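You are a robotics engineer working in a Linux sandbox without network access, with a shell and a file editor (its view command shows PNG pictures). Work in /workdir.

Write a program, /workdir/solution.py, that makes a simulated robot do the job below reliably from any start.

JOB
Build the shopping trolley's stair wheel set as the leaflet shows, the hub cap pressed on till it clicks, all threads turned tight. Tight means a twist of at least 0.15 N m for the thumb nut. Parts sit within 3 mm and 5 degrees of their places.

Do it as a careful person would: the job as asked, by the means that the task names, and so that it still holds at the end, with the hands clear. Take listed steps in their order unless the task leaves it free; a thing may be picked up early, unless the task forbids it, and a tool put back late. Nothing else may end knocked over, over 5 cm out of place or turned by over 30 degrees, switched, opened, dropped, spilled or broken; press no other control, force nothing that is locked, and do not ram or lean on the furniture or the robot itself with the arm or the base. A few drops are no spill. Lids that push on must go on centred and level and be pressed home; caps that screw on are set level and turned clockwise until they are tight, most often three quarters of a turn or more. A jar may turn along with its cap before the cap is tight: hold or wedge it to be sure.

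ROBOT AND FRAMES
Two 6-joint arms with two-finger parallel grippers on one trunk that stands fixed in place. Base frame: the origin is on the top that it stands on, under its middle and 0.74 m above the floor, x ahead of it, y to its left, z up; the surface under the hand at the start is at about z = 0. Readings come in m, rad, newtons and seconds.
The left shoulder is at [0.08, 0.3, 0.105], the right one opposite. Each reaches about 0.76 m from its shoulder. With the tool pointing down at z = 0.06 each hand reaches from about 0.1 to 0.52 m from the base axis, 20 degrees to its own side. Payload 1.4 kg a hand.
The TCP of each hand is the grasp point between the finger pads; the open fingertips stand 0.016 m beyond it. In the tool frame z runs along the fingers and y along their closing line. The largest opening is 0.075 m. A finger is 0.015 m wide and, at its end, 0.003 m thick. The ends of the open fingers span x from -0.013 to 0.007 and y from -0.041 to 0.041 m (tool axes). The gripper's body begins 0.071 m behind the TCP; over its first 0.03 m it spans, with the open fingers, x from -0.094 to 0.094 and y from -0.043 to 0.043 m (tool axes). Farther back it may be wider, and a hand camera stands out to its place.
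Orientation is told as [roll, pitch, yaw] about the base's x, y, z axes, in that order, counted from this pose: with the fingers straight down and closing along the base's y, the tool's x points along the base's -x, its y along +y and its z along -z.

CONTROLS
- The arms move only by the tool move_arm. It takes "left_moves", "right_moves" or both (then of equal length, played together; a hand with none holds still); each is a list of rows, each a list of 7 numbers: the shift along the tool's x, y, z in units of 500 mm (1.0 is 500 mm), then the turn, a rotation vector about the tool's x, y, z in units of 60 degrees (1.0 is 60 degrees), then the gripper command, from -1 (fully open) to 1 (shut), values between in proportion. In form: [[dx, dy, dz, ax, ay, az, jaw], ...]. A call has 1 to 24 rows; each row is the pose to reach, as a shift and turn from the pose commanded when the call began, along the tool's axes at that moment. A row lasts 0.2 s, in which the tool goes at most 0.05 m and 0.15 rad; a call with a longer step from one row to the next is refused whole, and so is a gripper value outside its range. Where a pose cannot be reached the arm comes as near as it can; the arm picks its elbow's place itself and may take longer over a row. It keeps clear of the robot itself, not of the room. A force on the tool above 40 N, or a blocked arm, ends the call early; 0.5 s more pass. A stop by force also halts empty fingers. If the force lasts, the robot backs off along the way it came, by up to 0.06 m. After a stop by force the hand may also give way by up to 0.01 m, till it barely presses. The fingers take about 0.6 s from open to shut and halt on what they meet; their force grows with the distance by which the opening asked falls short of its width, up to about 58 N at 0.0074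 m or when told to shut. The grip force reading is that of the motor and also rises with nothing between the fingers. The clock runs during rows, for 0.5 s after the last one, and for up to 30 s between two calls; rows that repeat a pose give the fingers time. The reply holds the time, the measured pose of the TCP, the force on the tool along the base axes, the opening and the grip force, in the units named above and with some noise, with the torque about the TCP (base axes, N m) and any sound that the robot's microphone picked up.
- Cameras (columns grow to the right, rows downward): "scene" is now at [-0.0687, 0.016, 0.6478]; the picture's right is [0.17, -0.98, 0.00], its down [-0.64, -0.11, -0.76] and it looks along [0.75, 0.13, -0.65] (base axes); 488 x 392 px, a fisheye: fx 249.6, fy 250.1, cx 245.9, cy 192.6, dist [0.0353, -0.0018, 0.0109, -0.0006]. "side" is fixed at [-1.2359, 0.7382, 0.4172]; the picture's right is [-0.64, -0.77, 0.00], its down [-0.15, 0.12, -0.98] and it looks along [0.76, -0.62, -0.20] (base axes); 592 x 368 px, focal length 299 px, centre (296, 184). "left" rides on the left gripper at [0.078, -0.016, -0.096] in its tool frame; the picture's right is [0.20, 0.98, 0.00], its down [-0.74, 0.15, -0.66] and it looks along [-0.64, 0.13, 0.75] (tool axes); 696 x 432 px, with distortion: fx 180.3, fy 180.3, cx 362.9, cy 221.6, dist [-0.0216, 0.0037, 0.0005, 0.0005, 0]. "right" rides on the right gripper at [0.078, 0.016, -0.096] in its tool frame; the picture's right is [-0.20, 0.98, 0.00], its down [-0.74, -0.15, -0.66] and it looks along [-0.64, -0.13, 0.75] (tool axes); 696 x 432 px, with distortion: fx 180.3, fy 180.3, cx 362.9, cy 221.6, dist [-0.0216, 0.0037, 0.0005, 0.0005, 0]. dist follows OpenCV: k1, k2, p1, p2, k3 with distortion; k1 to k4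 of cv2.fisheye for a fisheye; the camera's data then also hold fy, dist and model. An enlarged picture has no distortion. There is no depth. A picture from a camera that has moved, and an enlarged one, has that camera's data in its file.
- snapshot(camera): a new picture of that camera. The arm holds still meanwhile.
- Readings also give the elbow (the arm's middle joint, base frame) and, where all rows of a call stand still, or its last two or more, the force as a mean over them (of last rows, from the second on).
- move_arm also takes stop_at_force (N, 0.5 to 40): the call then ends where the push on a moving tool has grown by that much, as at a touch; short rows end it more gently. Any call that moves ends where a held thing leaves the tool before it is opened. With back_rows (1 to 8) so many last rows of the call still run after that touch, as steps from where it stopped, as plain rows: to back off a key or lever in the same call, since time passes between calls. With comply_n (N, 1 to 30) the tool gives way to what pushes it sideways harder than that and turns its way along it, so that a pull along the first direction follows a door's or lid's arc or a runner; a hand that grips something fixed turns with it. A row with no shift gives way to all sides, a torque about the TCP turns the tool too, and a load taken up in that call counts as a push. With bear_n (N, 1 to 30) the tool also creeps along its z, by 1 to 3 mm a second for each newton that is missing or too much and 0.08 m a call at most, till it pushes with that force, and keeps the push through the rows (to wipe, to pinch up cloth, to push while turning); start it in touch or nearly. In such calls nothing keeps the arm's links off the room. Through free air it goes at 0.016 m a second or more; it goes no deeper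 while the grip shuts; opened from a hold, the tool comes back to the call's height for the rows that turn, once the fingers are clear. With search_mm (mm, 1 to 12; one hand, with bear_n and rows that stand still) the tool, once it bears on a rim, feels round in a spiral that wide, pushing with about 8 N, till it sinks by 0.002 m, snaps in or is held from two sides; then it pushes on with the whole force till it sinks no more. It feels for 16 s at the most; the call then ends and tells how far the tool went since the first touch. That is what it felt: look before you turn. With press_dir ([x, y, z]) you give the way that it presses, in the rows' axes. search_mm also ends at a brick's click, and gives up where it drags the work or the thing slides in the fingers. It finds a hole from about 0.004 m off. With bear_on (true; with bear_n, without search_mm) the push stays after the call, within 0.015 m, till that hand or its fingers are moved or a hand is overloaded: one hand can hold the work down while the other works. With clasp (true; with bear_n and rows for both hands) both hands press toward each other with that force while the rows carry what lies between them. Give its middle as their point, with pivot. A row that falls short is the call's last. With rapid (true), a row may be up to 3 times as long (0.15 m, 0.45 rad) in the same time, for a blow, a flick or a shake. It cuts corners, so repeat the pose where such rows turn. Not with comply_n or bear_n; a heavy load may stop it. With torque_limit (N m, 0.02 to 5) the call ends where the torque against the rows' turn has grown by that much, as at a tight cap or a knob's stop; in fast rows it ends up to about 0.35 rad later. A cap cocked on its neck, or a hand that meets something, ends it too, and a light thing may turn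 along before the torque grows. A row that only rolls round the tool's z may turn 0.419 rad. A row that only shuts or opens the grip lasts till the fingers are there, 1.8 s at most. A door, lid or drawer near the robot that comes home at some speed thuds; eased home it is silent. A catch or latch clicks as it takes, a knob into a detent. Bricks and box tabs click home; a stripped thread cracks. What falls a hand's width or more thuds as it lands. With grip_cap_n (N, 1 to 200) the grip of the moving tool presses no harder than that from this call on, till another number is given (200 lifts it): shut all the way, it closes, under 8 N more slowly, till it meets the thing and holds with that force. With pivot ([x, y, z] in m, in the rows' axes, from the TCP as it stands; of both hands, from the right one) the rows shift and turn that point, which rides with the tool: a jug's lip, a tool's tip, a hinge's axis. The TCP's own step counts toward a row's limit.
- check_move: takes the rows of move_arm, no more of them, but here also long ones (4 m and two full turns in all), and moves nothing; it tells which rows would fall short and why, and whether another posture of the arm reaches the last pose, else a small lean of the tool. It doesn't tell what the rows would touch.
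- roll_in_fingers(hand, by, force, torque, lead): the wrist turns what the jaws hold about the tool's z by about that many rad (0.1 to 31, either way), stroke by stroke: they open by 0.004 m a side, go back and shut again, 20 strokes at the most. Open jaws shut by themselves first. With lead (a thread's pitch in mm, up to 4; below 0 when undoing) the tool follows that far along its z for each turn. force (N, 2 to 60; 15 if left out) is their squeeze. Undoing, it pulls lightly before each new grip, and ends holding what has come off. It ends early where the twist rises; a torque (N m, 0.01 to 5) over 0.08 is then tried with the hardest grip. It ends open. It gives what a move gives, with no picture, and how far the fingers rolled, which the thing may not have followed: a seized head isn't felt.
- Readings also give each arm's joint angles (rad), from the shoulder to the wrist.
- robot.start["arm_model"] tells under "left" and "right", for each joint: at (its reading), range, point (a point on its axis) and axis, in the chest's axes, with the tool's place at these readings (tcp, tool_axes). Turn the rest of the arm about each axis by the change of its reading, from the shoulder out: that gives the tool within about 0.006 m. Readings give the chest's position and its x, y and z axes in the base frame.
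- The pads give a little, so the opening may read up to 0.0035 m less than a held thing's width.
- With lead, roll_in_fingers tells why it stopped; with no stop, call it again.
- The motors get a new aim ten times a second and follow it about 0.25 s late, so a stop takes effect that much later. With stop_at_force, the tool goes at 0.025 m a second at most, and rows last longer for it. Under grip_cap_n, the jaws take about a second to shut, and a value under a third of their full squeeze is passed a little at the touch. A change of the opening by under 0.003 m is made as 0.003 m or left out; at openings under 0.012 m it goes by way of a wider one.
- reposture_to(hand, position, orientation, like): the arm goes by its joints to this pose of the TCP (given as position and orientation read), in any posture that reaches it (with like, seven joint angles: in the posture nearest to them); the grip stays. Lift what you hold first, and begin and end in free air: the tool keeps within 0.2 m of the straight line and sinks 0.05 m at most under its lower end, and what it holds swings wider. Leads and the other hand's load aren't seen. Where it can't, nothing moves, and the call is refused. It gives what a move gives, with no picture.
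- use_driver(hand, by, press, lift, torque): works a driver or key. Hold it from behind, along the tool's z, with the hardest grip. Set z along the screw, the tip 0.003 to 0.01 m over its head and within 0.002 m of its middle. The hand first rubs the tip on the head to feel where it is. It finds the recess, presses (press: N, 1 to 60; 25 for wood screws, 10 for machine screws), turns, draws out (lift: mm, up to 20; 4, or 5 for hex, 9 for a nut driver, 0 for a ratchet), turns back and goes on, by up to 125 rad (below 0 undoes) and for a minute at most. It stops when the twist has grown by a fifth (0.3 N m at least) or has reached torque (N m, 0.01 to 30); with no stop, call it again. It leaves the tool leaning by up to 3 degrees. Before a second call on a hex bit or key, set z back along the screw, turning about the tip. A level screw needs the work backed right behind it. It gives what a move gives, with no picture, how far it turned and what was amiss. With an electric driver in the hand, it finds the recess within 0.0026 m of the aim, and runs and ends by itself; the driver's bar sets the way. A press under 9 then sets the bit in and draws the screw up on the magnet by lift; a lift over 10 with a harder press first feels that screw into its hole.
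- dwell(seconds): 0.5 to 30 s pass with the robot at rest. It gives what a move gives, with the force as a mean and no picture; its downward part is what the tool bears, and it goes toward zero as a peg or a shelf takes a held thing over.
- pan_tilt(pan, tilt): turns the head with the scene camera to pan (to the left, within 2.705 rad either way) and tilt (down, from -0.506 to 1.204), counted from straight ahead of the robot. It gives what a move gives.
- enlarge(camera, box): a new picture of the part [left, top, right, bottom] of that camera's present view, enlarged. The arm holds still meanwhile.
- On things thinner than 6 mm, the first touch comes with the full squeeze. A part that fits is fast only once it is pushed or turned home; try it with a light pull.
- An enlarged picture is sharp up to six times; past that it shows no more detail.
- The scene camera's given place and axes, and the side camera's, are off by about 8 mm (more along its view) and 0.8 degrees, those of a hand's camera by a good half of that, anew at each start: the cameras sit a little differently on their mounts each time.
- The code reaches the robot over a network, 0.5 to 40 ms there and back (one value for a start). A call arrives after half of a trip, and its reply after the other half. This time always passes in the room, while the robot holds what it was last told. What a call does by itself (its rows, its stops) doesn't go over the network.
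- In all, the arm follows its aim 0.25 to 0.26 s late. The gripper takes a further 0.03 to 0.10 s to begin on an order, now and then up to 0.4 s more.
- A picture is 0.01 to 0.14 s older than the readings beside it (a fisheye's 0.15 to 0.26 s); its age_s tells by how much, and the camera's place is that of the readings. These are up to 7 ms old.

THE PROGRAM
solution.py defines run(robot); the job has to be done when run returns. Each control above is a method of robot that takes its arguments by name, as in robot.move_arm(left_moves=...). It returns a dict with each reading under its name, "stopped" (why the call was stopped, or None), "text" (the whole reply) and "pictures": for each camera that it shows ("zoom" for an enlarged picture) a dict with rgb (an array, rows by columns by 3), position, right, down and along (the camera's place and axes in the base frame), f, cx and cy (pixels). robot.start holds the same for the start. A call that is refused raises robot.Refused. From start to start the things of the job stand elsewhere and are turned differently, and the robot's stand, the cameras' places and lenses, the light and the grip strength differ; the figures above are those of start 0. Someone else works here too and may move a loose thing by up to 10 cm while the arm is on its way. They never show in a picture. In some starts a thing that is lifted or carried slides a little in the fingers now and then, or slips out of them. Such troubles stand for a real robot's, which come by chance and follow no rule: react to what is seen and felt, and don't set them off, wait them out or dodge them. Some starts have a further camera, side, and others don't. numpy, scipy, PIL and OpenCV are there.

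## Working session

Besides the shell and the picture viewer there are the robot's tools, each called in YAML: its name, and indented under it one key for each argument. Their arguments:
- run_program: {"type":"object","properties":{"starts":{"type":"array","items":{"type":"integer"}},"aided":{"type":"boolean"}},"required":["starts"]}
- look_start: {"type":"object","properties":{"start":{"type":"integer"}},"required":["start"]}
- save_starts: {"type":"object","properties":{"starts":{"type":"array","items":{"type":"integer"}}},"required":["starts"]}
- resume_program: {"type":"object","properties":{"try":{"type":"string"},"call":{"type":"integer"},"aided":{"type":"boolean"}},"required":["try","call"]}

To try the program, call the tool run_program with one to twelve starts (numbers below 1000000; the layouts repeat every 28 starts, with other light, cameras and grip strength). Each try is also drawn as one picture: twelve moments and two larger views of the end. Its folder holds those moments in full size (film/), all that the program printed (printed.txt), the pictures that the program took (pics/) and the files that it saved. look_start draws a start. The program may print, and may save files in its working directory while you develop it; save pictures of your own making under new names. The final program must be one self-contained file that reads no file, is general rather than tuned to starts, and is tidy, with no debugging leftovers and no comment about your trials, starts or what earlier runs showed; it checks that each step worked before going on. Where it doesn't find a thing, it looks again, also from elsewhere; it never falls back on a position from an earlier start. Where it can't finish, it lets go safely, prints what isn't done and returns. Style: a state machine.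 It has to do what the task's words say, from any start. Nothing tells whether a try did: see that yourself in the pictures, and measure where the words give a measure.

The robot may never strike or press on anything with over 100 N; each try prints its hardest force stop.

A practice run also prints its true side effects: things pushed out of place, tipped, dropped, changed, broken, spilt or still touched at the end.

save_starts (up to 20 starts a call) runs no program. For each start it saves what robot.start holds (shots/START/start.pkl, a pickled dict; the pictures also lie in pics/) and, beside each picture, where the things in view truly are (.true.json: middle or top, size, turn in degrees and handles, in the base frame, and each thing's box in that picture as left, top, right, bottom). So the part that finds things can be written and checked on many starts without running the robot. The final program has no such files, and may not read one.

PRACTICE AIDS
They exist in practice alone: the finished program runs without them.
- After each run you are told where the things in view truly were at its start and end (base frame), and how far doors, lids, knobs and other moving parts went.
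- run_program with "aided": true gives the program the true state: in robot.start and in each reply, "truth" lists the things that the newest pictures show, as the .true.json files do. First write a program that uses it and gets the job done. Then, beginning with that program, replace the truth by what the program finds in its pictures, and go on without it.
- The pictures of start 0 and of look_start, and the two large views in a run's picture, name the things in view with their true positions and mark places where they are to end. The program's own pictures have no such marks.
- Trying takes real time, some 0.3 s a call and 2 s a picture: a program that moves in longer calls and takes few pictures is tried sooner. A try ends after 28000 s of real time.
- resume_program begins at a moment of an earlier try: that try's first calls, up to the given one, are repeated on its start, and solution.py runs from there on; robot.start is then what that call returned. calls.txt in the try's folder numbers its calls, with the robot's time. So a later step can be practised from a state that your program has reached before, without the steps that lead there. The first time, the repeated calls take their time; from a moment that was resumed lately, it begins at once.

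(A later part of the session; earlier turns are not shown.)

run_program:
  starts: [1012,1013,1014,1015,1016,1017,1018,1019,1020,1021,1022,1023]
  aided: false

```text
start 1012: the program ran to its end; ended at 1276 s after 1118 calls; force stops 0; side effects: none; picture: runs/039_start1012/film.png
truly, at the start (base frame, m): axle plate middle [0.241, 0.31, 0.032], turned -79.0 degrees; spacer tube middle [0.111, 0.008, 0.033], turned 163.0 degrees; brass bush middle [0.155, 0.152, 0.033], turned 163.0 degrees; trolley wheel middle [0.255, 0.454, 0.02], turned 154.0 degrees; brass bush middle [0.141, 0.106, 0.033], turned 163.0 degrees; trolley wheel middle [0.176, 0.582, 0.02], turned -150.0 degrees; brass bush middle [0.127, 0.06, 0.033], turned 163.0 degrees; trolley wheel middle [0.462, 0.565, 0.02], turned 160.0 degrees; outer plate middle [0.362, 0.141, 0.01], turned -100.0 degrees; thumb nut middle [0.378, 0.489, 0.009], turned -149.0 degrees; thumb nut middle [0.34, 0.441, 0.009], turned 169.0 degrees; thumb nut middle [0.414, 0.335, 0.009], turned 175.0 degrees; hub cap middle [0.383, -0.024, 0.008], turned -162.0 degrees; centre post middle [0.42, -0.305, 0.04], turned 180.0 degrees; flan mould middle [0.35, -0.26, 0.025], turned 180.0 degrees; carrying knob middle [0.43, -0.22, 0.011], turned -180.0 degrees
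truly, at the end (base frame, m): axle plate middle [0.276, 0.293, 0.032], turned 162.0 degrees; spacer tube middle [0.281, 0.308, 0.028], turned 134.0 degrees; brass bush middle [0.263, 0.251, 0.028], turned 110.0 degrees; trolley wheel middle [0.262, 0.251, 0.027], turned 3.0 degrees; trolley wheel middle [0.34, 0.32, 0.028], turned 27.0 degrees; trolley wheel middle [0.24, 0.352, 0.027], turned 15.0 degrees; outer plate middle [0.276, 0.293, 0.058], turned 162.0 degrees; thumb nut middle [0.241, 0.352, 0.064], turned 152.0 degrees; thumb nut middle [0.263, 0.251, 0.064], turned 128.0 degrees; thumb nut middle [0.34, 0.32, 0.064], turned 176.0 degrees; hub cap middle [0.281, 0.308, 0.065], turned -148.0 degrees; leaflet middle [0.572, 0.267, 0.133], turned -86.0 degrees; centre post middle [0.42, -0.305, 0.04], turned 180.0 degrees; flan mould middle [0.35, -0.26, 0.025], turned 180.0 degrees; leaflet middle [0.604, -0.44, 0.133], turned -90.0 degrees; flan mould middle [0.26, -0.26, 0.025], turned 180.0 degrees
In 'approach': the wheel is no longer where it was.
A thumb nut is tight: it holds 0.31 N m.
A thumb nut is tight: it holds 0.26 N m.
A thumb nut is tight: it holds 0.30 N m.

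start 1013: the program ran to its end; ended at 1306 s after 1142 calls; force stops 0; side effects: none; picture: runs/039_start1013/film.png
truly, at the start (base frame, m): axle plate middle [0.26, 0.314, 0.032], turned -86.0 degrees; spacer tube middle [0.262, 0.021, 0.033], turned 178.0 degrees; brass bush middle [0.266, 0.171, 0.033], turned 178.0 degrees; trolley wheel middle [0.261, 0.44, 0.02], turned -176.0 degrees; brass bush middle [0.265, 0.123, 0.033], turned 178.0 degrees; trolley wheel middle [0.149, 0.601, 0.02], turned 151.0 degrees; brass bush middle [0.264, 0.075, 0.033], turned 178.0 degrees; trolley wheel middle [0.36, 0.556, 0.02], turned 149.0 degrees; outer plate middle [0.377, 0.103, 0.01], turned -82.0 degrees; thumb nut middle [0.399, 0.343, 0.009], turned -164.0 degrees; thumb nut middle [0.41, 0.278, 0.009], turned 145.0 degrees; thumb nut middle [0.38, 0.438, 0.009], turned 158.0 degrees; hub cap middle [0.306, -0.055, 0.008], turned -170.0 degrees; centre post middle [0.42, -0.305, 0.04], turned 180.0 degrees; flan mould middle [0.35, -0.26, 0.025], turned 180.0 degrees; carrying knob middle [0.43, -0.22, 0.011], turned -180.0 degrees
truly, at the end (base frame, m): axle plate middle [0.244, 0.303, 0.032], turned 163.0 degrees; spacer tube middle [0.248, 0.318, 0.028], turned 125.0 degrees; trolley wheel middle [0.231, 0.26, 0.027], turned 42.0 degrees; trolley wheel middle [0.306, 0.333, 0.027], turned 3.0 degrees; trolley wheel middle [0.207, 0.362, 0.027], turned -71.0 degrees; outer plate middle [0.244, 0.303, 0.058], turned 163.0 degrees; thumb nut middle [0.207, 0.362, 0.064], turned -163.0 degrees; thumb nut middle [0.307, 0.332, 0.064], turned 143.0 degrees; thumb nut middle [0.231, 0.261, 0.064], turned 109.0 degrees; hub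 cap middle [0.248, 0.318, 0.065], turned -128.0 degrees; leaflet middle [0.601, 0.324, 0.133], turned -86.0 degrees; peg board middle [0.264, 0.093, 0.012], turned -92.0 degrees; flan mould middle [0.35, -0.26, 0.025], turned 180.0 degrees; centre post middle [0.42, -0.305, 0.04], turned 180.0 degrees; flan mould middle [0.26, -0.26, 0.025], turned 180.0 degrees; flan mould middle [0.35, -0.17, 0.025], turned 180.0 degrees
In 'bring': stopped in row 5 (left hand): the held thing left the tool; the commanded pose is now the measured one.
In 'approach': the thumb nut is no longer where it was.
A thumb nut is tight: it holds 0.32 N m.
A thumb nut is tight: it holds 0.28 N m.
A thumb nut is tight: it holds 0.27 N m.

start 1014: the program ran to its end; ended at 1286 s after 1096 calls; force stops 0; side effects: none; picture: runs/039_start1014/film.png
truly, at the start (base frame, m): axle plate middle [0.343, 0.195, 0.032], turned -97.0 degrees; spacer tube middle [0.103, 0.005, 0.033], turned 169.0 degrees; brass bush middle [0.131, 0.153, 0.033], turned 169.0 degrees; trolley wheel middle [0.168, 0.383, 0.02], turned -179.0 degrees; brass bush middle [0.122, 0.106, 0.033], turned 169.0 degrees; trolley wheel middle [0.125, 0.496, 0.02], turned 160.0 degrees; brass bush middle [0.113, 0.059, 0.033], turned 169.0 degrees; trolley wheel middle [0.316, 0.521, 0.02], turned -152.0 degrees; outer plate middle [0.262, 0.007, 0.01], turned -103.0 degrees; thumb nut middle [0.316, 0.388, 0.009], turned -159.0 degrees; thumb nut middle [0.26, 0.348, 0.009], turned -151.0 degrees; thumb nut middle [0.409, 0.316, 0.009], turned 164.0 degrees; hub cap middle [0.436, 0.018, 0.008], turned 170.0 degrees; flan mould middle [0.35, -0.27, 0.025], turned 180.0 degrees; carrying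 knob middle [0.43, -0.32, 0.011], turned -180.0 degrees; flan mould middle [0.35, -0.36, 0.025], turned 180.0 degrees
truly, at the end (base frame, m): axle plate middle [0.323, 0.175, 0.032], turned 145.0 degrees; spacer tube middle [0.332, 0.187, 0.028], turned 119.0 degrees; trolley wheel middle [0.392, 0.183, 0.027], turned 1.0 degrees; trolley wheel middle [0.307, 0.242, 0.027], turned -61.0 degrees; trolley wheel middle [0.298, 0.138, 0.027], turned 34.0 degrees; outer plate middle [0.323, 0.175, 0.058], turned 145.0 degrees; thumb nut middle [0.307, 0.242, 0.064], turned 137.0 degrees; thumb nut middle [0.392, 0.182, 0.064], turned 165.0 degrees; thumb nut middle [0.298, 0.138, 0.064], turned 128.0 degrees; hub cap middle [0.331, 0.187, 0.065], turned 98.0 degrees; leaflet middle [0.589, 0.332, 0.133], turned -98.0 degrees; flan mould middle [0.35, -0.27, 0.025], turned 180.0 degrees; flan mould middle [0.35, -0.36, 0.025], turned 180.0 degrees; flan mould middle [0.26, -0.27, 0.025], turned 180.0 degrees; carrying knob middle [0.43, -0.32, 0.011], turned -180.0 degrees; centre post middle [0.42, -0.405, 0.04], turned 180.0 degrees
A thumb nut is tight: it holds 0.31 N m.
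A thumb nut is tight: it holds 0.28 N m.
A thumb nut is tight: it holds 0.32 N m.

start 1015: the program ran to its end; ended at 1235 s after 1052 calls; force stops 0; side effects: none; picture: runs/039_start1015/film.png
truly, at the start (base frame, m): axle plate middle [0.268, 0.325, 0.032], turned -85.0 degrees; spacer tube middle [0.192, 0.022, 0.033], turned 157.0 degrees; brass bush middle [0.252, 0.159, 0.033], turned 157.0 degrees; trolley wheel middle [0.206, 0.478, 0.02], turned -171.0 degrees; brass bush middle [0.233, 0.115, 0.033], turned 157.0 degrees; trolley wheel middle [0.178, 0.614, 0.02], turned 173.0 degrees; brass bush middle [0.214, 0.071, 0.033], turned 157.0 degrees; trolley wheel middle [0.427, 0.551, 0.02], turned 170.0 degrees; outer plate middle [0.373, 0.102, 0.01], turned -87.0 degrees; thumb nut middle [0.317, 0.473, 0.009], turned -168.0 degrees; thumb nut middle [0.385, 0.386, 0.009], turned 156.0 degrees; thumb nut middle [0.334, 0.525, 0.009], turned 171.0 degrees; hub cap middle [0.479, 0.052, 0.008], turned -159.0 degrees; centre post middle [0.42, -0.305, 0.04], turned 180.0 degrees; flan mould middle [0.35, -0.26, 0.025], turned 180.0 degrees; carrying knob middle [0.43, -0.22, 0.011], turned -180.0 degrees
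truly, at the end (base frame, m): axle plate middle [0.254, 0.303, 0.032], turned 155.0 degrees; spacer tube middle [0.26, 0.317, 0.028], turned 104.0 degrees; trolley wheel middle [0.236, 0.262, 0.027], turned 28.0 degrees; trolley wheel middle [0.32, 0.323, 0.027], turned 10.0 degrees; trolley wheel middle [0.225, 0.366, 0.027], turned -80.0 degrees; outer plate middle [0.254, 0.303, 0.058], turned 155.0 degrees; thumb nut middle [0.235, 0.262, 0.064], turned 153.0 degrees; thumb nut middle [0.32, 0.323, 0.064], turned 146.0 degrees; thumb nut middle [0.226, 0.366, 0.064], turned 5.0 degrees; hub cap middle [0.26, 0.317, 0.065], turned -124.0 degrees; leaflet middle [0.598, 0.386, 0.133], turned -93.0 degrees; centre post middle [0.42, -0.305, 0.04], turned 180.0 degrees; flan mould middle [0.35, -0.26, 0.025], turned 180.0 degrees; flan mould middle [0.26, -0.26, 0.025], turned 180.0 degrees; flan mould middle [0.35, -0.17, 0.025], turned 180.0 degrees; peg board middle [0.221, 0.088, 0.012], turned -113.0 degrees
A thumb nut is tight: it holds 0.28 N m.
A thumb nut is tight: it holds 0.32 N m.
A thumb nut is tight: it holds 0.29 N m.

start 1016: the program ran to its end; ended at 771 s after 666 calls; force stops 0; side effects: none; picture: runs/039_start1016/film.png
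truly, at the start (base frame, m): axle plate middle [0.229, 0.309, 0.032], turned -111.0 degrees; spacer tube middle [0.197, 0.039, 0.033], turned -164.0 degrees; brass bush middle [0.156, 0.183, 0.033], turned -164.0 degrees; trolley wheel middle [0.263, 0.488, 0.02], turned -178.0 degrees; brass bush middle [0.169, 0.137, 0.033], turned -164.0 degrees; trolley wheel middle [0.219, 0.598, 0.02], turned -160.0 degrees; brass bush middle [0.182, 0.091, 0.033], turned -164.0 degrees; trolley wheel middle [0.406, 0.576, 0.02], turned 179.0 degrees; outer plate middle [0.338, 0.126, 0.01], turned -89.0 degrees; thumb nut middle [0.376, 0.455, 0.009], turned -168.0 degrees; thumb nut middle [0.377, 0.301, 0.009], turned -174.0 degrees; thumb nut middle [0.43, 0.434, 0.009], turned 168.0 degrees; hub cap middle [0.294, 0.009, 0.008], turned 143.0 degrees; centre post middle [0.42, -0.305, 0.04], turned 180.0 degrees; flan mould middle [0.35, -0.26, 0.025], turned 180.0 degrees; carrying knob middle [0.43, -0.22, 0.011], turned -180.0 degrees
truly, at the end (base frame, m): axle plate middle [0.276, 0.318, 0.032], turned -103.0 degrees; spacer tube middle [0.261, 0.321, 0.028], turned -94.0 degrees; brass bush middle [0.272, 0.26, 0.007], turned -151.0 degrees; trolley wheel middle [0.263, 0.488, 0.02], turned -178.0 degrees; brass bush middle [0.244, 0.379, 0.028], turned -100.0 degrees; trolley wheel middle [0.219, 0.598, 0.02], turned -160.0 degrees; brass bush middle [0.22, 0.279, 0.028], turned -94.0 degrees; trolley wheel middle [0.406, 0.576, 0.02], turned 179.0 degrees; outer plate middle [0.338, 0.126, 0.01], turned -89.0 degrees; thumb nut middle [0.376, 0.455, 0.009], turned -168.0 degrees; thumb nut middle [0.377, 0.301, 0.009], turned -174.0 degrees; thumb nut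 middle [0.43, 0.434, 0.009], turned 168.0 degrees; hub cap middle [0.294, 0.009, 0.008], turned 143.0 degrees; leaflet middle [0.578, 0.374, 0.133], turned -94.0 degrees; centre post middle [0.42, -0.305, 0.04], turned 180.0 degrees; flan mould middle [0.35, -0.26, 0.025], turned 180.0 degrees
In 'bring': stopped in row 10 (left hand): the held thing left the tool; the commanded pose is now the measured one.
In 'choose': no brass bush is to be found.
In 'choose': no brass bush is to be found.
In 'choose': no brass bush is to be found.
In 'choose': no brass bush is to be found.
In 'choose': no brass bush is to be found.
In 'choose': no brass bush is to be found.
In 'choose': no brass bush is to be found.
Not done: one brass bush is not put on.
Not done: one wheel is not put on.
Not done: one wheel is not put on.
Not done: one wheel is not put on.
Not done: one outer plate is not put on.
Not done: one thumb nut is not put on.
Not done: one thumb nut is not put on.
Not done: one thumb nut is not put on.
Not done: one hub cap is not put on.

start 1017: the program ran to its end; ended at 1283 s after 1137 calls; force stops 0; side effects: none; picture: runs/039_start1017/film.png
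truly, at the start (base frame, m): axle plate middle [0.254, 0.312, 0.032], turned -77.0 degrees; spacer tube middle [0.258, 0.037, 0.033], turned -174.0 degrees; brass bush middle [0.242, 0.186, 0.033], turned -174.0 degrees; trolley wheel middle [0.259, 0.455, 0.02], turned 177.0 degrees; brass bush middle [0.247, 0.138, 0.033], turned -174.0 degrees; trolley wheel middle [0.249, 0.567, 0.02], turned 167.0 degrees; brass bush middle [0.252, 0.091, 0.033], turned -174.0 degrees; trolley wheel middle [0.414, 0.548, 0.02], turned 176.0 degrees; outer plate middle [0.386, 0.142, 0.01], turned -96.0 degrees; thumb nut middle [0.372, 0.461, 0.009], turned -167.0 degrees; thumb nut middle [0.43, 0.294, 0.009], turned -179.0 degrees; thumb nut middle [0.386, 0.337, 0.009], turned 166.0 degrees; hub cap middle [0.422, 0.013, 0.008], turned -165.0 degrees; centre post middle [0.42, -0.305, 0.04], turned 180.0 degrees; flan mould middle [0.35, -0.26, 0.025], turned 180.0 degrees; carrying knob middle [0.43, -0.22, 0.011], turned -180.0 degrees
truly, at the end (base frame, m): axle plate middle [0.275, 0.296, 0.032], turned 150.0 degrees; spacer tube middle [0.283, 0.31, 0.028], turned 122.0 degrees; trolley wheel middle [0.253, 0.258, 0.027], turned 16.0 degrees; trolley wheel middle [0.342, 0.311, 0.027], turned 6.0 degrees; trolley wheel middle [0.253, 0.362, 0.027], turned 4.0 degrees; outer plate middle [0.276, 0.297, 0.058], turned 150.0 degrees; thumb nut middle [0.343, 0.31, 0.064], turned 162.0 degrees; thumb nut middle [0.252, 0.361, 0.064], turned 147.0 degrees; thumb nut middle [0.253, 0.258, 0.064], turned 145.0 degrees; hub cap middle [0.283, 0.31, 0.065], turned -157.0 degrees; leaflet middle [0.604, 0.384, 0.133], turned -97.0 degrees; centre post middle [0.42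, -0.305, 0.04], turned 180.0 degrees; flan mould middle [0.35, -0.26, 0.025], turned 180.0 degrees; peg board middle [0.249, 0.109, 0.012], turned -84.0 degrees; flan mould middle [0.26, -0.26, 0.025], turned 180.0 degrees; flan mould middle [0.35, -0.17, 0.025], turned 180.0 degrees
A thumb nut is tight: it holds 0.36 N m.
A thumb nut is tight: it holds 0.28 N m.
A thumb nut is tight: it holds 0.27 N m.

start 1018: the program ran to its end; ended at 1254 s after 1062 calls; force stops 0; side effects: none; picture: runs/039_start1018/film.png
truly, at the start (base frame, m): axle plate middle [0.245, 0.335, 0.032], turned -82.0 degrees; spacer tube middle [0.135, 0.028, 0.033], turned -168.0 degrees; brass bush middle [0.105, 0.175, 0.033], turned -168.0 degrees; trolley wheel middle [0.164, 0.486, 0.02], turned 173.0 degrees; brass bush middle [0.115, 0.128, 0.033], turned -168.0 degrees; trolley wheel middle [0.187, 0.619, 0.02], turned 162.0 degrees; brass bush middle [0.124, 0.081, 0.033], turned -168.0 degrees; trolley wheel middle [0.363, 0.597, 0.02], turned 177.0 degrees; outer plate middle [0.261, 0.163, 0.01], turned -73.0 degrees; thumb nut middle [0.321, 0.513, 0.009], turned 175.0 degrees; thumb nut middle [0.367, 0.379, 0.009], turned 162.0 degrees; thumb nut middle [0.347, 0.327, 0.009], turned -152.0 degrees; hub cap middle [0.287, -0.029, 0.008], turned 168.0 degrees; centre post middle [0.42, -0.305, 0.04], turned 180.0 degrees; flan mould middle [0.35, -0.26, 0.025], turned 180.0 degrees; carrying knob middle [0.43, -0.22, 0.011], turned -180.0 degrees
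truly, at the end (base frame, m): axle plate middle [0.228, 0.379, 0.032], turned 38.0 degrees; spacer tube middle [0.238, 0.366, 0.028], turned 34.0 degrees; brass bush middle [0.2, 0.413, 0.028], turned 15.0 degrees; trolley wheel middle [0.201, 0.413, 0.027], turned -118.0 degrees; brass bush middle [0.215, 0.31, 0.028], turned 49.0 degrees; trolley wheel middle [0.215, 0.31, 0.027], turned -121.0 degrees; brass bush middle [0.297, 0.375, 0.028], turned 16.0 degrees; trolley wheel middle [0.298, 0.374, 0.028], turned -150.0 degrees; outer plate middle [0.228, 0.378, 0.058], turned 38.0 degrees; thumb nut middle [0.297, 0.375, 0.064], turned -43.0 degrees; thumb nut middle [0.215, 0.311, 0.064], turned 36.0 degrees; thumb nut middle [0.2, 0.414, 0.064], turned 74.0 degrees; hub cap middle [0.238, 0.366, 0.065], turned -117.0 degrees; leaflet middle [0.588, 0.28, 0.133], turned -99.0 degrees; centre post middle [0.42, -0.305, 0.04], turned 180.0 degrees; flan mould middle [0.35, -0.26, 0.025], turned 180.0 degrees
In 'approach': the thumb nut is no longer where it was.
A thumb nut is tight: it holds 0.26 N m.
A thumb nut is tight: it holds 0.26 N m.
A thumb nut is tight: it holds 0.28 N m.

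start 1019: the program ran to its end; ended at 1216 s after 1051 calls; force stops 0; side effects: none; picture: runs/039_start1019/film.png
truly, at the start (base frame, m): axle plate middle [0.244, 0.32, 0.032], turned -89.0 degrees; spacer tube middle [0.196, 0.035, 0.033], turned -172.0 degrees; brass bush middle [0.175, 0.184, 0.033], turned -172.0 degrees; trolley wheel middle [0.191, 0.472, 0.02], turned -159.0 degrees; brass bush middle [0.181, 0.136, 0.033], turned -172.0 degrees; trolley wheel middle [0.18, 0.604, 0.02], turned 159.0 degrees; brass bush middle [0.188, 0.089, 0.033], turned -172.0 degrees; trolley wheel middle [0.401, 0.569, 0.02], turned -168.0 degrees; outer plate middle [0.356, 0.157, 0.01], turned -100.0 degrees; thumb nut middle [0.282, 0.509, 0.009], turned 154.0 degrees; thumb nut middle [0.429, 0.265, 0.009], turned 162.0 degrees; thumb nut middle [0.339, 0.352, 0.009], turned 152.0 degrees; hub cap middle [0.212, -0.036, 0.008], turned -178.0 degrees; centre post middle [0.42, -0.305, 0.04], turned 180.0 degrees; flan mould middle [0.35, -0.26, 0.025], turned 180.0 degrees; carrying knob middle [0.43, -0.22, 0.011], turned -180.0 degrees
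truly, at the end (base frame, m): axle plate middle [0.249, 0.285, 0.032], turned 157.0 degrees; spacer tube middle [0.255, 0.3, 0.028], turned 135.0 degrees; trolley wheel middle [0.232, 0.245, 0.027], turned 40.0 degrees; trolley wheel middle [0.314, 0.306, 0.027], turned 14.0 degrees; trolley wheel middle [0.219, 0.348, 0.027], turned 127.0 degrees; outer plate middle [0.249, 0.285, 0.058], turned 157.0 degrees; thumb nut middle [0.315, 0.306, 0.064], turned -72.0 degrees; thumb nut middle [0.219, 0.347, 0.064], turned 132.0 degrees; thumb nut middle [0.231, 0.244, 0.064], turned 117.0 degrees; hub cap middle [0.255, 0.299, 0.065], turned -116.0 degrees; leaflet middle [0.578, 0.404, 0.133], turned -85.0 degrees; flan mould middle [0.35, -0.26, 0.025], turned 180.0 degrees; centre post middle [0.42, -0.305, 0.04], turned 180.0 degrees; peg board middle [0.185, 0.107, 0.012], turned -82.0 degrees; flan mould middle [0.26, -0.26, 0.025], turned 180.0 degrees; flan mould middle [0.35, -0.17, 0.025], turned 180.0 degrees
A thumb nut is tight: it holds 0.35 N m.
A thumb nut is tight: it holds 0.33 N m.
A thumb nut is tight: it holds 0.33 N m.

start 1020: the program ran to its end; ended at 1240 s after 1088 calls; force stops 0; side effects: none; picture: runs/039_start1020/film.png
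truly, at the start (base frame, m): axle plate middle [0.315, 0.29, 0.032], turned -66.0 degrees; spacer tube middle [0.143, 0.006, 0.033], turned 161.0 degrees; brass bush middle [0.192, 0.148, 0.033], turned 161.0 degrees; trolley wheel middle [0.194, 0.455, 0.02], turned 149.0 degrees; brass bush middle [0.176, 0.103, 0.033], turned 161.0 degrees; trolley wheel middle [0.223, 0.59, 0.02], turned 169.0 degrees; brass bush middle [0.161, 0.057, 0.033], turned 161.0 degrees; trolley wheel middle [0.338, 0.557, 0.02], turned -161.0 degrees; outer plate middle [0.365, 0.12, 0.01], turned -90.0 degrees; thumb nut middle [0.31, 0.443, 0.009], turned -175.0 degrees; thumb nut middle [0.377, 0.433, 0.009], turned -178.0 degrees; thumb nut middle [0.42, 0.44, 0.009], turned -180.0 degrees; hub cap middle [0.368, -0.05, 0.008], turned -171.0 degrees; centre post middle [0.42, -0.305, 0.04], turned 180.0 degrees; flan mould middle [0.35, -0.26, 0.025], turned 180.0 degrees; carrying knob middle [0.43, -0.22, 0.011], turned -180.0 degrees
truly, at the end (base frame, m): axle plate middle [0.305, 0.271, 0.032], turned 157.0 degrees; spacer tube middle [0.311, 0.285, 0.028], turned 92.0 degrees; trolley wheel middle [0.289, 0.229, 0.027], turned -38.0 degrees; trolley wheel middle [0.37, 0.292, 0.027], turned -25.0 degrees; trolley wheel middle [0.275, 0.332, 0.028], turned 0.0 degrees; outer plate middle [0.305, 0.271, 0.058], turned 157.0 degrees; thumb nut middle [0.288, 0.23, 0.064], turned 123.0 degrees; thumb nut middle [0.37, 0.293, 0.064], turned 128.0 degrees; thumb nut middle [0.274, 0.333, 0.064], turned 108.0 degrees; hub cap middle [0.311, 0.285, 0.065], turned -176.0 degrees; leaflet middle [0.578, 0.388, 0.133], turned -95.0 degrees; centre post middle [0.42, -0.305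, 0.04], turned 180.0 degrees; flan mould middle [0.35, -0.26, 0.025], turned 180.0 degrees; leaflet middle [0.604, -0.44, 0.133], turned -90.0 degrees; flan mould middle [0.26, -0.26, 0.025], turned 180.0 degrees; carrying knob middle [0.43, -0.22, 0.011], turned -180.0 degrees
A thumb nut is tight: it holds 0.30 N m.
A thumb nut is tight: it holds 0.34 N m.
A thumb nut is tight: it holds 0.35 N m.

start 1021: the program ran to its end; ended at 1220 s after 1057 calls; force stops 0; side effects: none; picture: runs/039_start1021/film.png
truly, at the start (base frame, m): axle plate middle [0.248, 0.327, 0.032], turned -111.0 degrees; spacer tube middle [0.117, 0.021, 0.033], turned 164.0 degrees; brass bush middle [0.159, 0.165, 0.033], turned 164.0 degrees; trolley wheel middle [0.202, 0.482, 0.02], turned 167.0 degrees; brass bush middle [0.145, 0.119, 0.033], turned 164.0 degrees; trolley wheel middle [0.201, 0.587, 0.02], turned 175.0 degrees; brass bush middle [0.132, 0.073, 0.033], turned 164.0 degrees; trolley wheel middle [0.336, 0.619, 0.02], turned -164.0 degrees; outer plate middle [0.339, 0.15, 0.01], turned -84.0 degrees; thumb nut middle [0.357, 0.358, 0.009], turned 178.0 degrees; thumb nut middle [0.331, 0.463, 0.009], turned 159.0 degrees; thumb nut middle [0.427, 0.487, 0.009], turned 178.0 degrees; hub cap middle [0.413, 0.018, 0.008], turned -162.0 degrees; centre post middle [0.42, -0.305, 0.04], turned 180.0 degrees; flan mould middle [0.35, -0.26, 0.025], turned 180.0 degrees; carrying knob middle [0.43, -0.22, 0.011], turned -180.0 degrees
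truly, at the end (base frame, m): axle plate middle [0.285, 0.284, 0.032], turned 155.0 degrees; spacer tube middle [0.291, 0.298, 0.028], turned 131.0 degrees; brass bush middle [0.351, 0.303, 0.028], turned 129.0 degrees; trolley wheel middle [0.351, 0.303, 0.027], turned 19.0 degrees; brass bush middle [0.256, 0.347, 0.028], turned 103.0 degrees; trolley wheel middle [0.256, 0.347, 0.027], turned -21.0 degrees; brass bush middle [0.266, 0.243, 0.028], turned 121.0 degrees; trolley wheel middle [0.265, 0.244, 0.027], turned 32.0 degrees; outer plate middle [0.285, 0.284, 0.058], turned 156.0 degrees; thumb nut middle [0.351, 0.303, 0.064], turned 140.0 degrees; thumb nut middle [0.257, 0.346, 0.064], turned 101.0 degrees; thumb nut middle [0.266, 0.243, 0.064], turned 146.0 degrees; hub cap middle [0.291, 0.298, 0.065], turned -123.0 degrees; leaflet middle [0.574, 0.248, 0.133], turned -85.0 degrees; centre post middle [0.42, -0.305, 0.04], turned 180.0 degrees; flan mould middle [0.35, -0.26, 0.025], turned 180.0 degrees
A thumb nut is tight: it holds 0.28 N m.
A thumb nut is tight: it holds 0.32 N m.
A thumb nut is tight: it holds 0.33 N m.

start 1022: the program ran to its end; ended at 1257 s after 1059 calls; force stops 0; side effects: none; picture: runs/039_start1022/film.png
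truly, at the start (base frame, m): axle plate middle [0.232, 0.306, 0.032], turned -88.0 degrees; spacer tube middle [0.146, 0.036, 0.033], turned -174.0 degrees; brass bush middle [0.13, 0.185, 0.033], turned -174.0 degrees; trolley wheel middle [0.187, 0.468, 0.02], turned -176.0 degrees; brass bush middle [0.135, 0.137, 0.033], turned -174.0 degrees; trolley wheel middle [0.242, 0.609, 0.02], turned -166.0 degrees; brass bush middle [0.141, 0.09, 0.033], turned -174.0 degrees; trolley wheel middle [0.373, 0.538, 0.02], turned 168.0 degrees; outer plate middle [0.386, 0.146, 0.01], turned -108.0 degrees; thumb nut middle [0.265, 0.421, 0.009], turned 167.0 degrees; thumb nut middle [0.416, 0.381, 0.009], turned -174.0 degrees; thumb nut middle [0.434, 0.319, 0.009], turned 167.0 degrees; hub cap middle [0.232, 0.092, 0.008], turned 148.0 degrees; centre post middle [0.42, -0.305, 0.04], turned 180.0 degrees; flan mould middle [0.35, -0.26, 0.025], turned 180.0 degrees; carrying knob middle [0.43, -0.22, 0.011], turned -180.0 degrees
truly, at the end (base frame, m): axle plate middle [0.264, 0.289, 0.032], turned 156.0 degrees; spacer tube middle [0.27, 0.303, 0.028], turned 143.0 degrees; brass bush middle [0.246, 0.248, 0.028], turned 112.0 degrees; trolley wheel middle [0.246, 0.249, 0.028], turned 14.0 degrees; brass bush middle [0.33, 0.31, 0.028], turned 151.0 degrees; trolley wheel middle [0.329, 0.31, 0.027], turned 35.0 degrees; brass bush middle [0.234, 0.351, 0.028], turned 122.0 degrees; trolley wheel middle [0.234, 0.351, 0.027], turned 0.0 degrees; outer plate middle [0.264, 0.289, 0.058], turned 157.0 degrees; thumb nut middle [0.246, 0.248, 0.064], turned 124.0 degrees; thumb nut middle [0.234, 0.351, 0.064], turned 136.0 degrees; thumb nut middle [0.329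, 0.31, 0.064], turned 149.0 degrees; hub cap middle [0.27, 0.303, 0.065], turned -161.0 degrees; leaflet middle [0.593, 0.215, 0.133], turned -91.0 degrees; centre post middle [0.42, -0.305, 0.04], turned 180.0 degrees; flan mould middle [0.35, -0.26, 0.025], turned 180.0 degrees
In 'approach': the thumb nut is no longer where it was.
A thumb nut is tight: it holds 0.36 N m.
A thumb nut is tight: it holds 0.31 N m.
A thumb nut is tight: it holds 0.32 N m.

start 1023: the program ran to its end; ended at 1258 s after 1061 calls; force stops 0; side effects: none; picture: runs/039_start1023/film.png
truly, at the start (base frame, m): axle plate middle [0.244, 0.303, 0.032], turned -89.0 degrees; spacer tube middle [0.164, 0.038, 0.033], turned 167.0 degrees; brass bush middle [0.199, 0.184, 0.033], turned 167.0 degrees; trolley wheel middle [0.248, 0.445, 0.02], turned -149.0 degrees; brass bush middle [0.188, 0.137, 0.033], turned 167.0 degrees; trolley wheel middle [0.127, 0.452, 0.02], turned 160.0 degrees; brass bush middle [0.176, 0.091, 0.033], turned 167.0 degrees; trolley wheel middle [0.277, 0.587, 0.02], turned -157.0 degrees; outer plate middle [0.324, 0.141, 0.01], turned -87.0 degrees; thumb nut middle [0.345, 0.465, 0.009], turned 167.0 degrees; thumb nut middle [0.404, 0.376, 0.009], turned 167.0 degrees; thumb nut middle [0.411, 0.426, 0.009], turned -150.0 degrees; hub cap middle [0.286, -0.047, 0.008], turned 167.0 degrees; centre post middle [0.42, -0.305, 0.04], turned 180.0 degrees; flan mould middle [0.35, -0.26, 0.025], turned 180.0 degrees; carrying knob middle [0.43, -0.22, 0.011], turned -180.0 degrees
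truly, at the end (base frame, m): axle plate middle [0.256, 0.287, 0.032], turned 158.0 degrees; spacer tube middle [0.262, 0.301, 0.028], turned 131.0 degrees; brass bush middle [0.24, 0.246, 0.028], turned 98.0 degrees; trolley wheel middle [0.321, 0.31, 0.029], turned 87.0 degrees; brass bush middle [0.321, 0.309, 0.028], turned 157.0 degrees; trolley wheel middle [0.239, 0.247, 0.027], turned -11.0 degrees; brass bush middle [0.226, 0.349, 0.028], turned 115.0 degrees; trolley wheel middle [0.226, 0.35, 0.027], turned 43.0 degrees; outer plate middle [0.257, 0.287, 0.058], turned 158.0 degrees; thumb nut middle [0.239, 0.246, 0.064], turned 131.0 degrees; thumb nut middle [0.322, 0.309, 0.064], turned 168.0 degrees; thumb nut middle [0.226, 0.349, 0.064], turned 169.0 degrees; hub cap middle [0.263, 0.301, 0.065], turned -138.0 degrees; leaflet middle [0.585, 0.409, 0.133], turned -84.0 degrees; flan mould middle [0.35, -0.26, 0.025], turned 180.0 degrees; centre post middle [0.42, -0.305, 0.04], turned 180.0 degrees
A thumb nut is tight: it holds 0.27 N m.
A thumb nut is tight: it holds 0.28 N m.
A thumb nut is tight: it holds 0.29 N m.
```

View /workdir/runs/039_start1016/film.png

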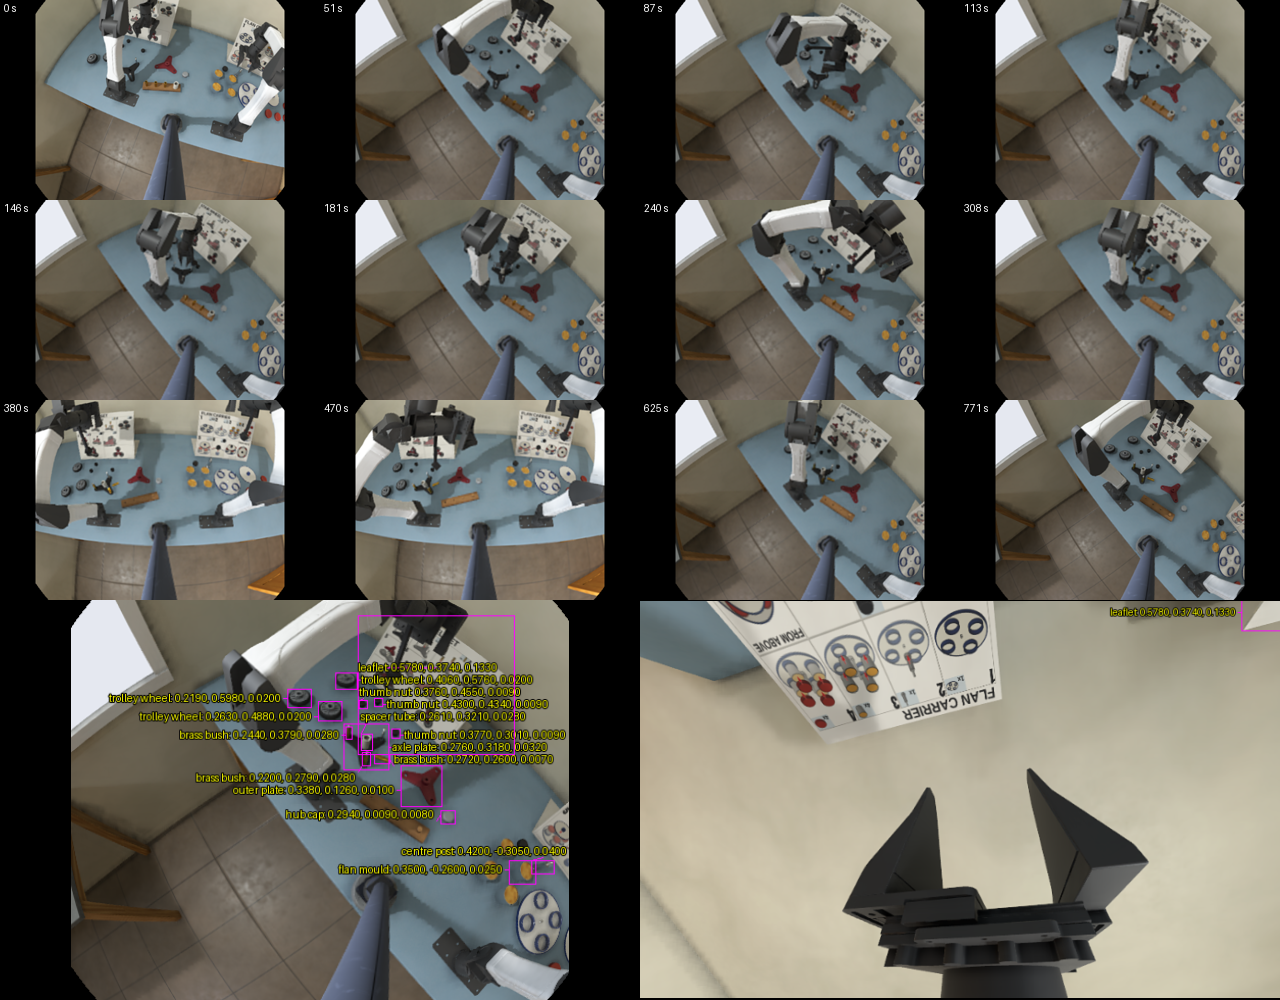

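```bash
cd /workdir; cat /tmp/ev.py; ls runs/039_start1016/pics | wc -l; awk 'NR>=225 && NR<=300 {printf "%s:%s:%s ", $1,$2,substr($4,1,5)}' runs/039_start1016/calls.txt; echo; cat src/35_search.py; cat src/20_shapes.py
```

```text
import glob,re,sys,json,numpy as np
def pics(run):
    P=sorted(glob.glob(f'runs/{run}/pics/*_zoom.png'),key=lambda p:int(re.findall(r'(\d+)_zoom',p)[0]))
    L=[l.split() for l in open(f'runs/{run}/calls.txt')]
    E=[int(l[0]) for l in L if l[3]=='enlarge']
    return dict(zip(E,P)),L
if __name__=='__main__':
    for run in sys.argv[1:]:
        m,L=pics(run); E=sorted(m)
        # search = two enlarges in a row at cruise height after the survey
        for a,b in zip(E,E[1:]):
            if b==a+1 and a>100:
                j=json.load(open(m[a].replace('.png','.json')))
                k=json.load(open(m[b].replace('.png','.json')))
                if j['position'][2]>0.2 and j['f']<900 and k['f']<900 and abs(j['f']-k['f'])>1: print(run,a,L[a-1][1],np.round(j['position'],2),round(j['f']),round(k['f']))
566
225:264.9:enlar 226:268.7:move_ 227:268.7:enlar 228:268.8:enlar 229:271.6:move_ 230:271.7:enlar 231:271.7:enlar 232:274.3:move_ 233:274.4:enlar 234:274.4:enlar 235:276.7:move_ 236:276.8:enlar 237:276.8:enlar 238:277.3:check 239:277.3:check 240:282.8:move_ 241:283.5:move_ 242:283.5:enlar 243:284.8:move_ 244:284.8:enlar 245:286.6:move_ 246:287.5:move_ 247:288.5:move_ 248:289.4:move_ 249:291.8:move_ 250:291.8:enlar 251:292.0:check 252:295.8:move_ 253:295.8:enlar 254:296.0:enlar 255:297.5:move_ 256:297.5:enlar 257:298.8:move_ 258:298.8:enlar 259:299.9:move_ 260:299.9:enlar 261:300.2:enlar 262:301.3:move_ 263:302.2:move_ 264:303.2:move_ 265:304.3:move_ 266:305.5:move_ 267:306.6:move_ 268:307.8:move_ 269:308.9:move_ 270:310.1:move_ 271:311.0:move_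 272:311.9:move_ 273:312.9:move_ 274:313.8:move_ 275:315.0:move_ 276:315.9:move_ 277:316.9:move_ 278:318.4:move_ 279:318.5:enlar 280:318.9:check 281:323.9:move_ 282:323.9:enlar 283:325.1:move_ 284:326.1:move_ 285:327.0:move_ 286:327.0:enlar 287:328.8:move_ 288:329.7:move_ 289:330.7:move_ 290:331.6:move_ 291:332.6:move_ 292:334.9:move_ 293:334.9:enlar 294:335.1:check 295:335.2:check 296:339.4:move_ 297:339.4:enlar 298:339.6:enlar 299:341.1:move_ 300:341.2:enlar 
# ---------------------------------------------------------------------------------------------
# Finding parts anywhere on the table: by colour and size first, then by their edges
# ---------------------------------------------------------------------------------------------

CELL = 3.0


def cells(xs, ys):
    return np.stack(np.meshgrid(xs, ys, [0.0], indexing="ij"), -1)[:, :, 0]


TABLE = cells(np.arange(0, 640, CELL), np.arange(-750, 750, CELL))


def plan_view(picture, height):
    """The picture's shades laid on a level plane over the table, and which cells it shows."""
    pixels = picture.project(TABLE + (0, 0, height)).astype(np.float32)
    shade = np.log(cv2.GaussianBlur(picture.rgb, (0, 0), 1.0) + 6)
    return cv2.remap(shade, pixels, None, cv2.INTER_LINEAR), picture.shows(pixels)


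def likeness(shade, colour):
    """How much shades, counted from the table's, are like a colour: from 0 to 1."""
    red, green, blue = np.moveaxis(shade, -1, 0)
    tint = np.stack([(red + green + blue) / 3, red - green, blue - green], -1)
    return np.exp(-0.5 * np.square((tint - colour[0]) / colour[1]).sum(-1))


def table_shade(pictures):
    views = [plan_view(picture, 0) for picture in pictures]
    return np.median(np.concatenate([shade[shown & (np.abs(TABLE[..., 0] - 270) < 200)]
                                     for shade, shown in views]), axis=0)


def bare_cells(pictures):
    """Which cells of the table some of the pictures shows to be bare."""
    table, views = table_shade(pictures), [plan_view(picture, 0) for picture in pictures]
    bare = [shown & (likeness(shade - table, BARE) > 0.2) for shade, shown in views]
    return median_filter(np.any(bare, axis=0), 3)


def covers(kind, points, margin):
    """Which points, in a part's frame, its outline covers when grown by the margin."""
    x, y = np.abs(points[..., 0]), np.abs(points[..., 1])
    if kind.lies:
        return (x < kind.standing.height / 2 + margin) & (y < kind.width / 2 + margin)
    if kind.round:
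        return np.hypot(x, y) < kind.radius + margin
    return kind.body[0][0].holds(points + (0, 0, 3.5), margin)


def stencils(kind, yaw):
    """Two filters that take the mean: over the part, and over a band around it."""
    count = int(kind.radius / CELL) + 7
    span = np.arange(-count, count + 1) * CELL
    points = carry(frame(spin=(0, 0, -yaw)), cells(span, span))
    within, near, far = (covers(kind, points, margin) for margin in (-1, 7, 16))
    return within / within.sum(), (far & ~near) / (far & ~near).sum()


def hunches(picture, kind, table):
    """Poses at which the picture shows a patch of this kind's colour and size, each with a mark
    from 0 to 1. But for the tubes, which may be on their board, there has to be table round it."""
    height = min(kind.height, kind.body[0][0].height)
    shade, shown = plan_view(picture, kind.stand + 0.6 * height)
    alike, bare = (likeness(shade - table, colour) * shown for colour in (kind.colour, BARE))
    yaws = [0.0] if kind.round else np.arange(15 if kind.lies else 10) * 12 * DEG
    answers = np.array([cv2.filter2D(alike, -1, np.subtract(*stencils(kind, yaw))) for yaw in yaws])
    ground = 1.0 if kind.standing.stand else cv2.filter2D(bare, -1, stencils(kind, 0)[1])
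    marks = answers.max(0) * np.minimum(4 * ground, 1)
    peaks = map(tuple, np.argwhere((marks >= maximum_filter(marks, 9)) & (marks > 0.15)))
    return [(frame(TABLE[cell] + (0, 0, kind.stand), (0, 0, yaws[answers[(..., *cell)].argmax()])),
             marks[cell]) for cell in sorted(peaks, key=lambda cell: -marks[cell])[:12]]


def along_sight(pose, eye, height):
    """The upright pose at this height that lies on the same line of sight."""
    ray = pose[:3, 3] - eye
    return level(frame(ray * (height - pose[2, 3]) / ray[2]) @ pose, height)


def detect(pictures, kinds):
    """The things of these kinds that pictures of one camera seem to show: the large kinds first,
    and of each the likeliest first."""
    table, leads = table_shade(pictures), []
    for picture, kind in product(pictures, kinds):
        turn = 0 if kind.round else 9
        for pose, mark in hunches(picture, kind, table):
            if picture.shows(picture.project(carry(pose, (0, 0, kind.height / 2))), 20):
                found = fit([picture], kind.body, pose, six_of(15, 12, 1, turn + 0.01),
                            six_of(12, 0, 0, turn))
                if found.match > 0.5 and found.match + mark > 1.05:
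                    leads.append((-kind.radius, -found.match - mark,
                                  Thing(kind, along_sight(found.pose, picture.eye, kind.stand))))
    return [lead[2] for lead in sorted(leads, key=lambda lead: lead[:2])]


# ---------------------------------------------------------------------------------------------
# Shapes. Each tells its edges as seen from an eye, and which points lie inside it.
# A body is a list of (shape, frame).
# ---------------------------------------------------------------------------------------------

def ring(radius, height, count=None):
    """Points and tangents of a level circle."""
    count = count or int(np.clip(3 * radius, 16, 64))
    angle = (np.arange(count) + 0.3) * 2 * np.pi / count
    cos, sin, zero = np.cos(angle), np.sin(angle), 0 * angle
    return np.c_[radius * cos, radius * sin, zero + height], np.c_[-sin, cos, zero]


def line(start, end, count, margin=0.08):
    """Points and tangents of a straight edge."""
    start, way = np.array(start, float), np.subtract(end, start)
    share = np.linspace(margin, 1 - margin, count)[:, None]
    return start + share * way, np.tile(way / norm(way), (count, 1))


def joined(pieces):
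    return tuple(np.concatenate(column) for column in zip(*pieces))


class Lathe:
    """A round shape: its profile and its sharp rings as (radius, height), its wall as
    (radius, from, to)."""

    def __init__(self, profile, bore=0.0, rings=(), wall=None):
        self.radii, self.heights = np.array(profile, float).T
        self.bore, self.rings, self.wall = bore, rings, wall
        self.radius, self.height = self.radii.max(), self.heights[-1]

    def edges(self, eye):
        pieces = [np.empty((2, 0, 3))] + [ring(*one) for one in self.rings]
        if self.wall and norm(eye[:2]) > 3 * self.wall[0]:
            radius, low, high = self.wall
            for side in (-1, 1):
                angle = heading(eye) + side * np.arccos(radius / norm(eye[:2]))
                x, y = radius * np.cos(angle), radius * np.sin(angle)
                pieces.append(line((x, y, low), (x, y, high), int(4 + (high - low) / 4)))
        return joined(pieces)

    def blank(self):
        """The same shape without edges: it only hides."""
        return Lathe(np.c_[self.radii, self.heights], self.bore)

    def holds(self, points, margin):
        radius, height = np.hypot(points[..., 0], points[..., 1]), points[..., 2]
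        return ((height > self.heights[0] - margin) & (height < self.height + margin)
                & (radius < np.interp(height, self.heights, self.radii) + margin)
                & (radius > (self.bore - margin if self.bore else -1)))


class Star:
    """The three-armed plate."""
    arm, tip, waist, height = 60.0, 13.85, 26.05, 7.0
    radius = arm + tip

    def __init__(self, hole=None):
        self.hole = hole
        corner = self.waist * np.array([np.cos(THIRD / 2), np.sin(THIRD / 2), 0])
        to_corner = corner - (self.arm, 0, 0)
        self.slant = heading(to_corner) - np.arccos(self.tip / norm(to_corner))
        angle = np.linspace(0.05, 1, 10) * self.slant
        outward = np.c_[np.cos(angle), np.sin(angle), 0 * angle]
        arc = (self.arm, 0, 0) + self.tip * outward
        half = joined([(arc, np.cross((0, 0, 1), outward)), line(arc[-1], corner, 20, 0.05)])
        whole = joined([half, (half[0] * (1, -1, 1), half[1] * (-1, 1, 1))])
        self.outline = joined([[carry(frame(spin=(0, 0, k * THIRD)), column) for column in whole]
                               for k in range(3)])

    def edges(self, eye):
        points, tangents = self.outline
        faces_eye = (np.cross(tangents, (0, 0, 1)) * (eye - points)).sum(1) > 0
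        pieces = [(points + np.outer(np.where(faces_eye, 1.0, 6.0), (0, 0, 1)), tangents)]
        if self.hole:
            points, tangents = ring(self.hole, self.height - 0.3)
            pieces += [(carry(axle, points), tangents) for axle in AXLES]
        return joined(pieces)

    def holds(self, points, margin):
        radius = np.hypot(points[..., 0], points[..., 1])
        angle = np.abs(wrapped(np.arctan2(points[..., 1], points[..., 0]), THIRD))
        x, y = radius * np.cos(angle) - self.arm, radius * np.sin(angle)
        from_axle = np.hypot(x, y)
        out = np.where(np.arctan2(y, x) < self.slant, from_axle,
                       x * np.cos(self.slant) + y * np.sin(self.slant))
        inside = (out < self.tip + margin) & (np.abs(points[..., 2] - 3.5) < 2.9 + margin)
        return inside & (from_axle > self.hole - margin) if self.hole else inside


class Fingers:
    """The two fingers at one opening, in the tool's frame."""
    tip = 15.0
    front = 7.0
    back_z, back_x = (-60, -26.6, -12.6, 3.4, 14.3), (-62, -41.2, -29.6, -16.0, -3.6)
    outer_z, outer_y = (-60, -39.6, -12.2, 15.0), (27.5, 19.0, 7.66, 2.83)
    radius, height = 100.0, 0.0

    def __init__(self, opening):
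        self.half = opening / 2

    def pad(self, z):
        return self.half - 0.19 + 0.042 * (self.tip - z)

    def edges(self, eye):
        pieces = []
        for side in (-1, 1):
            outer = [(self.front, side * (self.half + y), z)
                     for y, z in zip(self.outer_y[1:], self.outer_z[1:])]
            back = [(x, side * self.pad(z), z) for x, z in zip(self.back_x[1:], self.back_z[1:])]
            pieces += [line(a, b, 14) for a, b in zip(outer, outer[1:])]
            pieces += [line(a, b, 8, 0.12) for a, b in zip(back, back[1:])]
            pieces.append(line((self.front, side * (self.half + 0.8), self.tip),
                               (self.front, side * (self.half + 2.1), self.tip), 4))
        return joined(pieces)

    def holds(self, points, margin):
        x, y, z = points[..., 0], np.abs(points[..., 1]), points[..., 2]
        fingers = ((z < self.tip + margin) & (x < self.front + margin)
                   & (x > np.interp(z, self.back_z, self.back_x) - margin)
                   & (y > self.pad(z) - margin)
                   & (y < self.half + np.interp(z, self.outer_z, self.outer_y) + margin))
        return fingers | ((z < -52) & (x < 12) & (x > -75) & (y < 65))

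    def hull(self):
        """Points on the fingers, their hollow backs filled in, and on the gripper's body."""
        fingers = [(x, side * (self.half + y), z)
                   for z in np.arange(self.tip, -61, -5) for side in (-1, 1)
                   for x in np.linspace(-3.6 - 1.05 * (self.tip - z), self.front, 9)
                   for y in np.linspace(0, np.interp(z, self.outer_z, self.outer_y), 4)]
        across = np.linspace(-43, 43, 11)
        return np.array([*fingers, *product(np.linspace(-94, 94, 24), across, [-71]),
                         *product((-94, 94), across, np.arange(-80, -140, -9))])


HOME = np.eye(4)
AXLES = [frame((Star.arm * np.cos(k * THIRD), Star.arm * np.sin(k * THIRD), 0)) for k in range(3)]

PIN = Lathe([(4, 7), (4, 62), (2.9, 64)], rings=[(2.9, 64), (4.05, 55.7)], wall=(3.95, 9, 62))
SPIGOT = Lathe([(7.9, 7), (7.9, 18.6)], 4.6, [(7.9, 18.2), (4.6, 18.5)])
BOSS = Lathe([(13, 7), (13, 18.4)], 4.5, [(13.05, 17.9), (4.55, 18.1)])
SPACER = Lathe([(12, 0), (12, 42)], 8.5, [(12.06, 0.3), (11.96, 41.7), (8.53, 41.15)],
               (12.03, 1, 41))
BUSH = Lathe([(7, 0), (7, 42)], 4.5, [(6.98, 0.35), (6.61, 41.8), (4.5, 41.1)], (6.96, 1, 41))
WHEEL = Lathe([(13, 0), (13, 10.6), (34, 10.7), (38, 17), (38, 23), (34, 28.9), (13, 29), (13, 40)],
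              7.5, [(30.7, 29.3), (26.8, 29.3), (13, 39.6), (7.5, 39.2)], (13, 31, 39))
NUT = Lathe([(10.9, 0), (10.9, 3), (13, 4), (13, 14.5), (11, 17)], rings=[(10.9, 0.5), (11, 17)])
CAP = Lathe([(17, 0), (17, 13.1), (14.2, 16.5)], rings=[(17, 0.2), (17, 13.1), (14.2, 16.5)],
            wall=(17, 1, 12))
PEG = Lathe([(27, 0), (27, 11.5), (7, 11.6), (7, 24)])     # with its share of the peg board


def placed(body, pose):
    return [(shape, pose @ place) for shape, place in body]


def extent(body):
    """Points that enclose a body."""
    return np.concatenate([
        carry(place, ring(shape.radius, height, 12)[0] if isinstance(shape, Lathe)
              else shape.outline[0] + (0, 0, height))
        for shape, place in body for height in (0, shape.height)])


def inside(body, points, margin):
    """Which of the points lie in the body, grown by the margin."""
    result = np.zeros(points.shape[:-1], bool)
    for shape, place in body:
        local = carry(inv(place), points)
        near = (local ** 2).sum(-1) < (np.hypot(shape.radius, shape.height) + 2 * abs(margin)) ** 2
        result[near] |= shape.holds(local[near], margin)
    return result


def in_sight(points, eye, body, hiders):
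    """Which points of a body are hidden neither by itself nor by the hiders."""
    distance = norm(eye - points, axis=1, keepdims=True)
    steps = np.minimum(np.r_[np.arange(1, 12, 1.0), np.arange(12, 200, 2.5)], distance)
    rays = points[:, None] + ((eye - points) / distance)[:, None] * steps[..., None]
    return ~(inside(body, rays, -0.4) | inside(hiders, rays, 0.8)).any(1)


def visible_edges(body, eye, hiders=()):
    """Points and tangents of those edges of a body that the eye sees."""
    pieces = []
    for shape, place in body:
        points, tangents = shape.edges(carry(inv(place), eye))
        pieces.append((carry(place, points), tangents @ place[:3, :3].T))
    points, tangents = joined(pieces)
    seen = in_sight(points, eye, body, hiders)
    return points[seen], tangents[seen]
```

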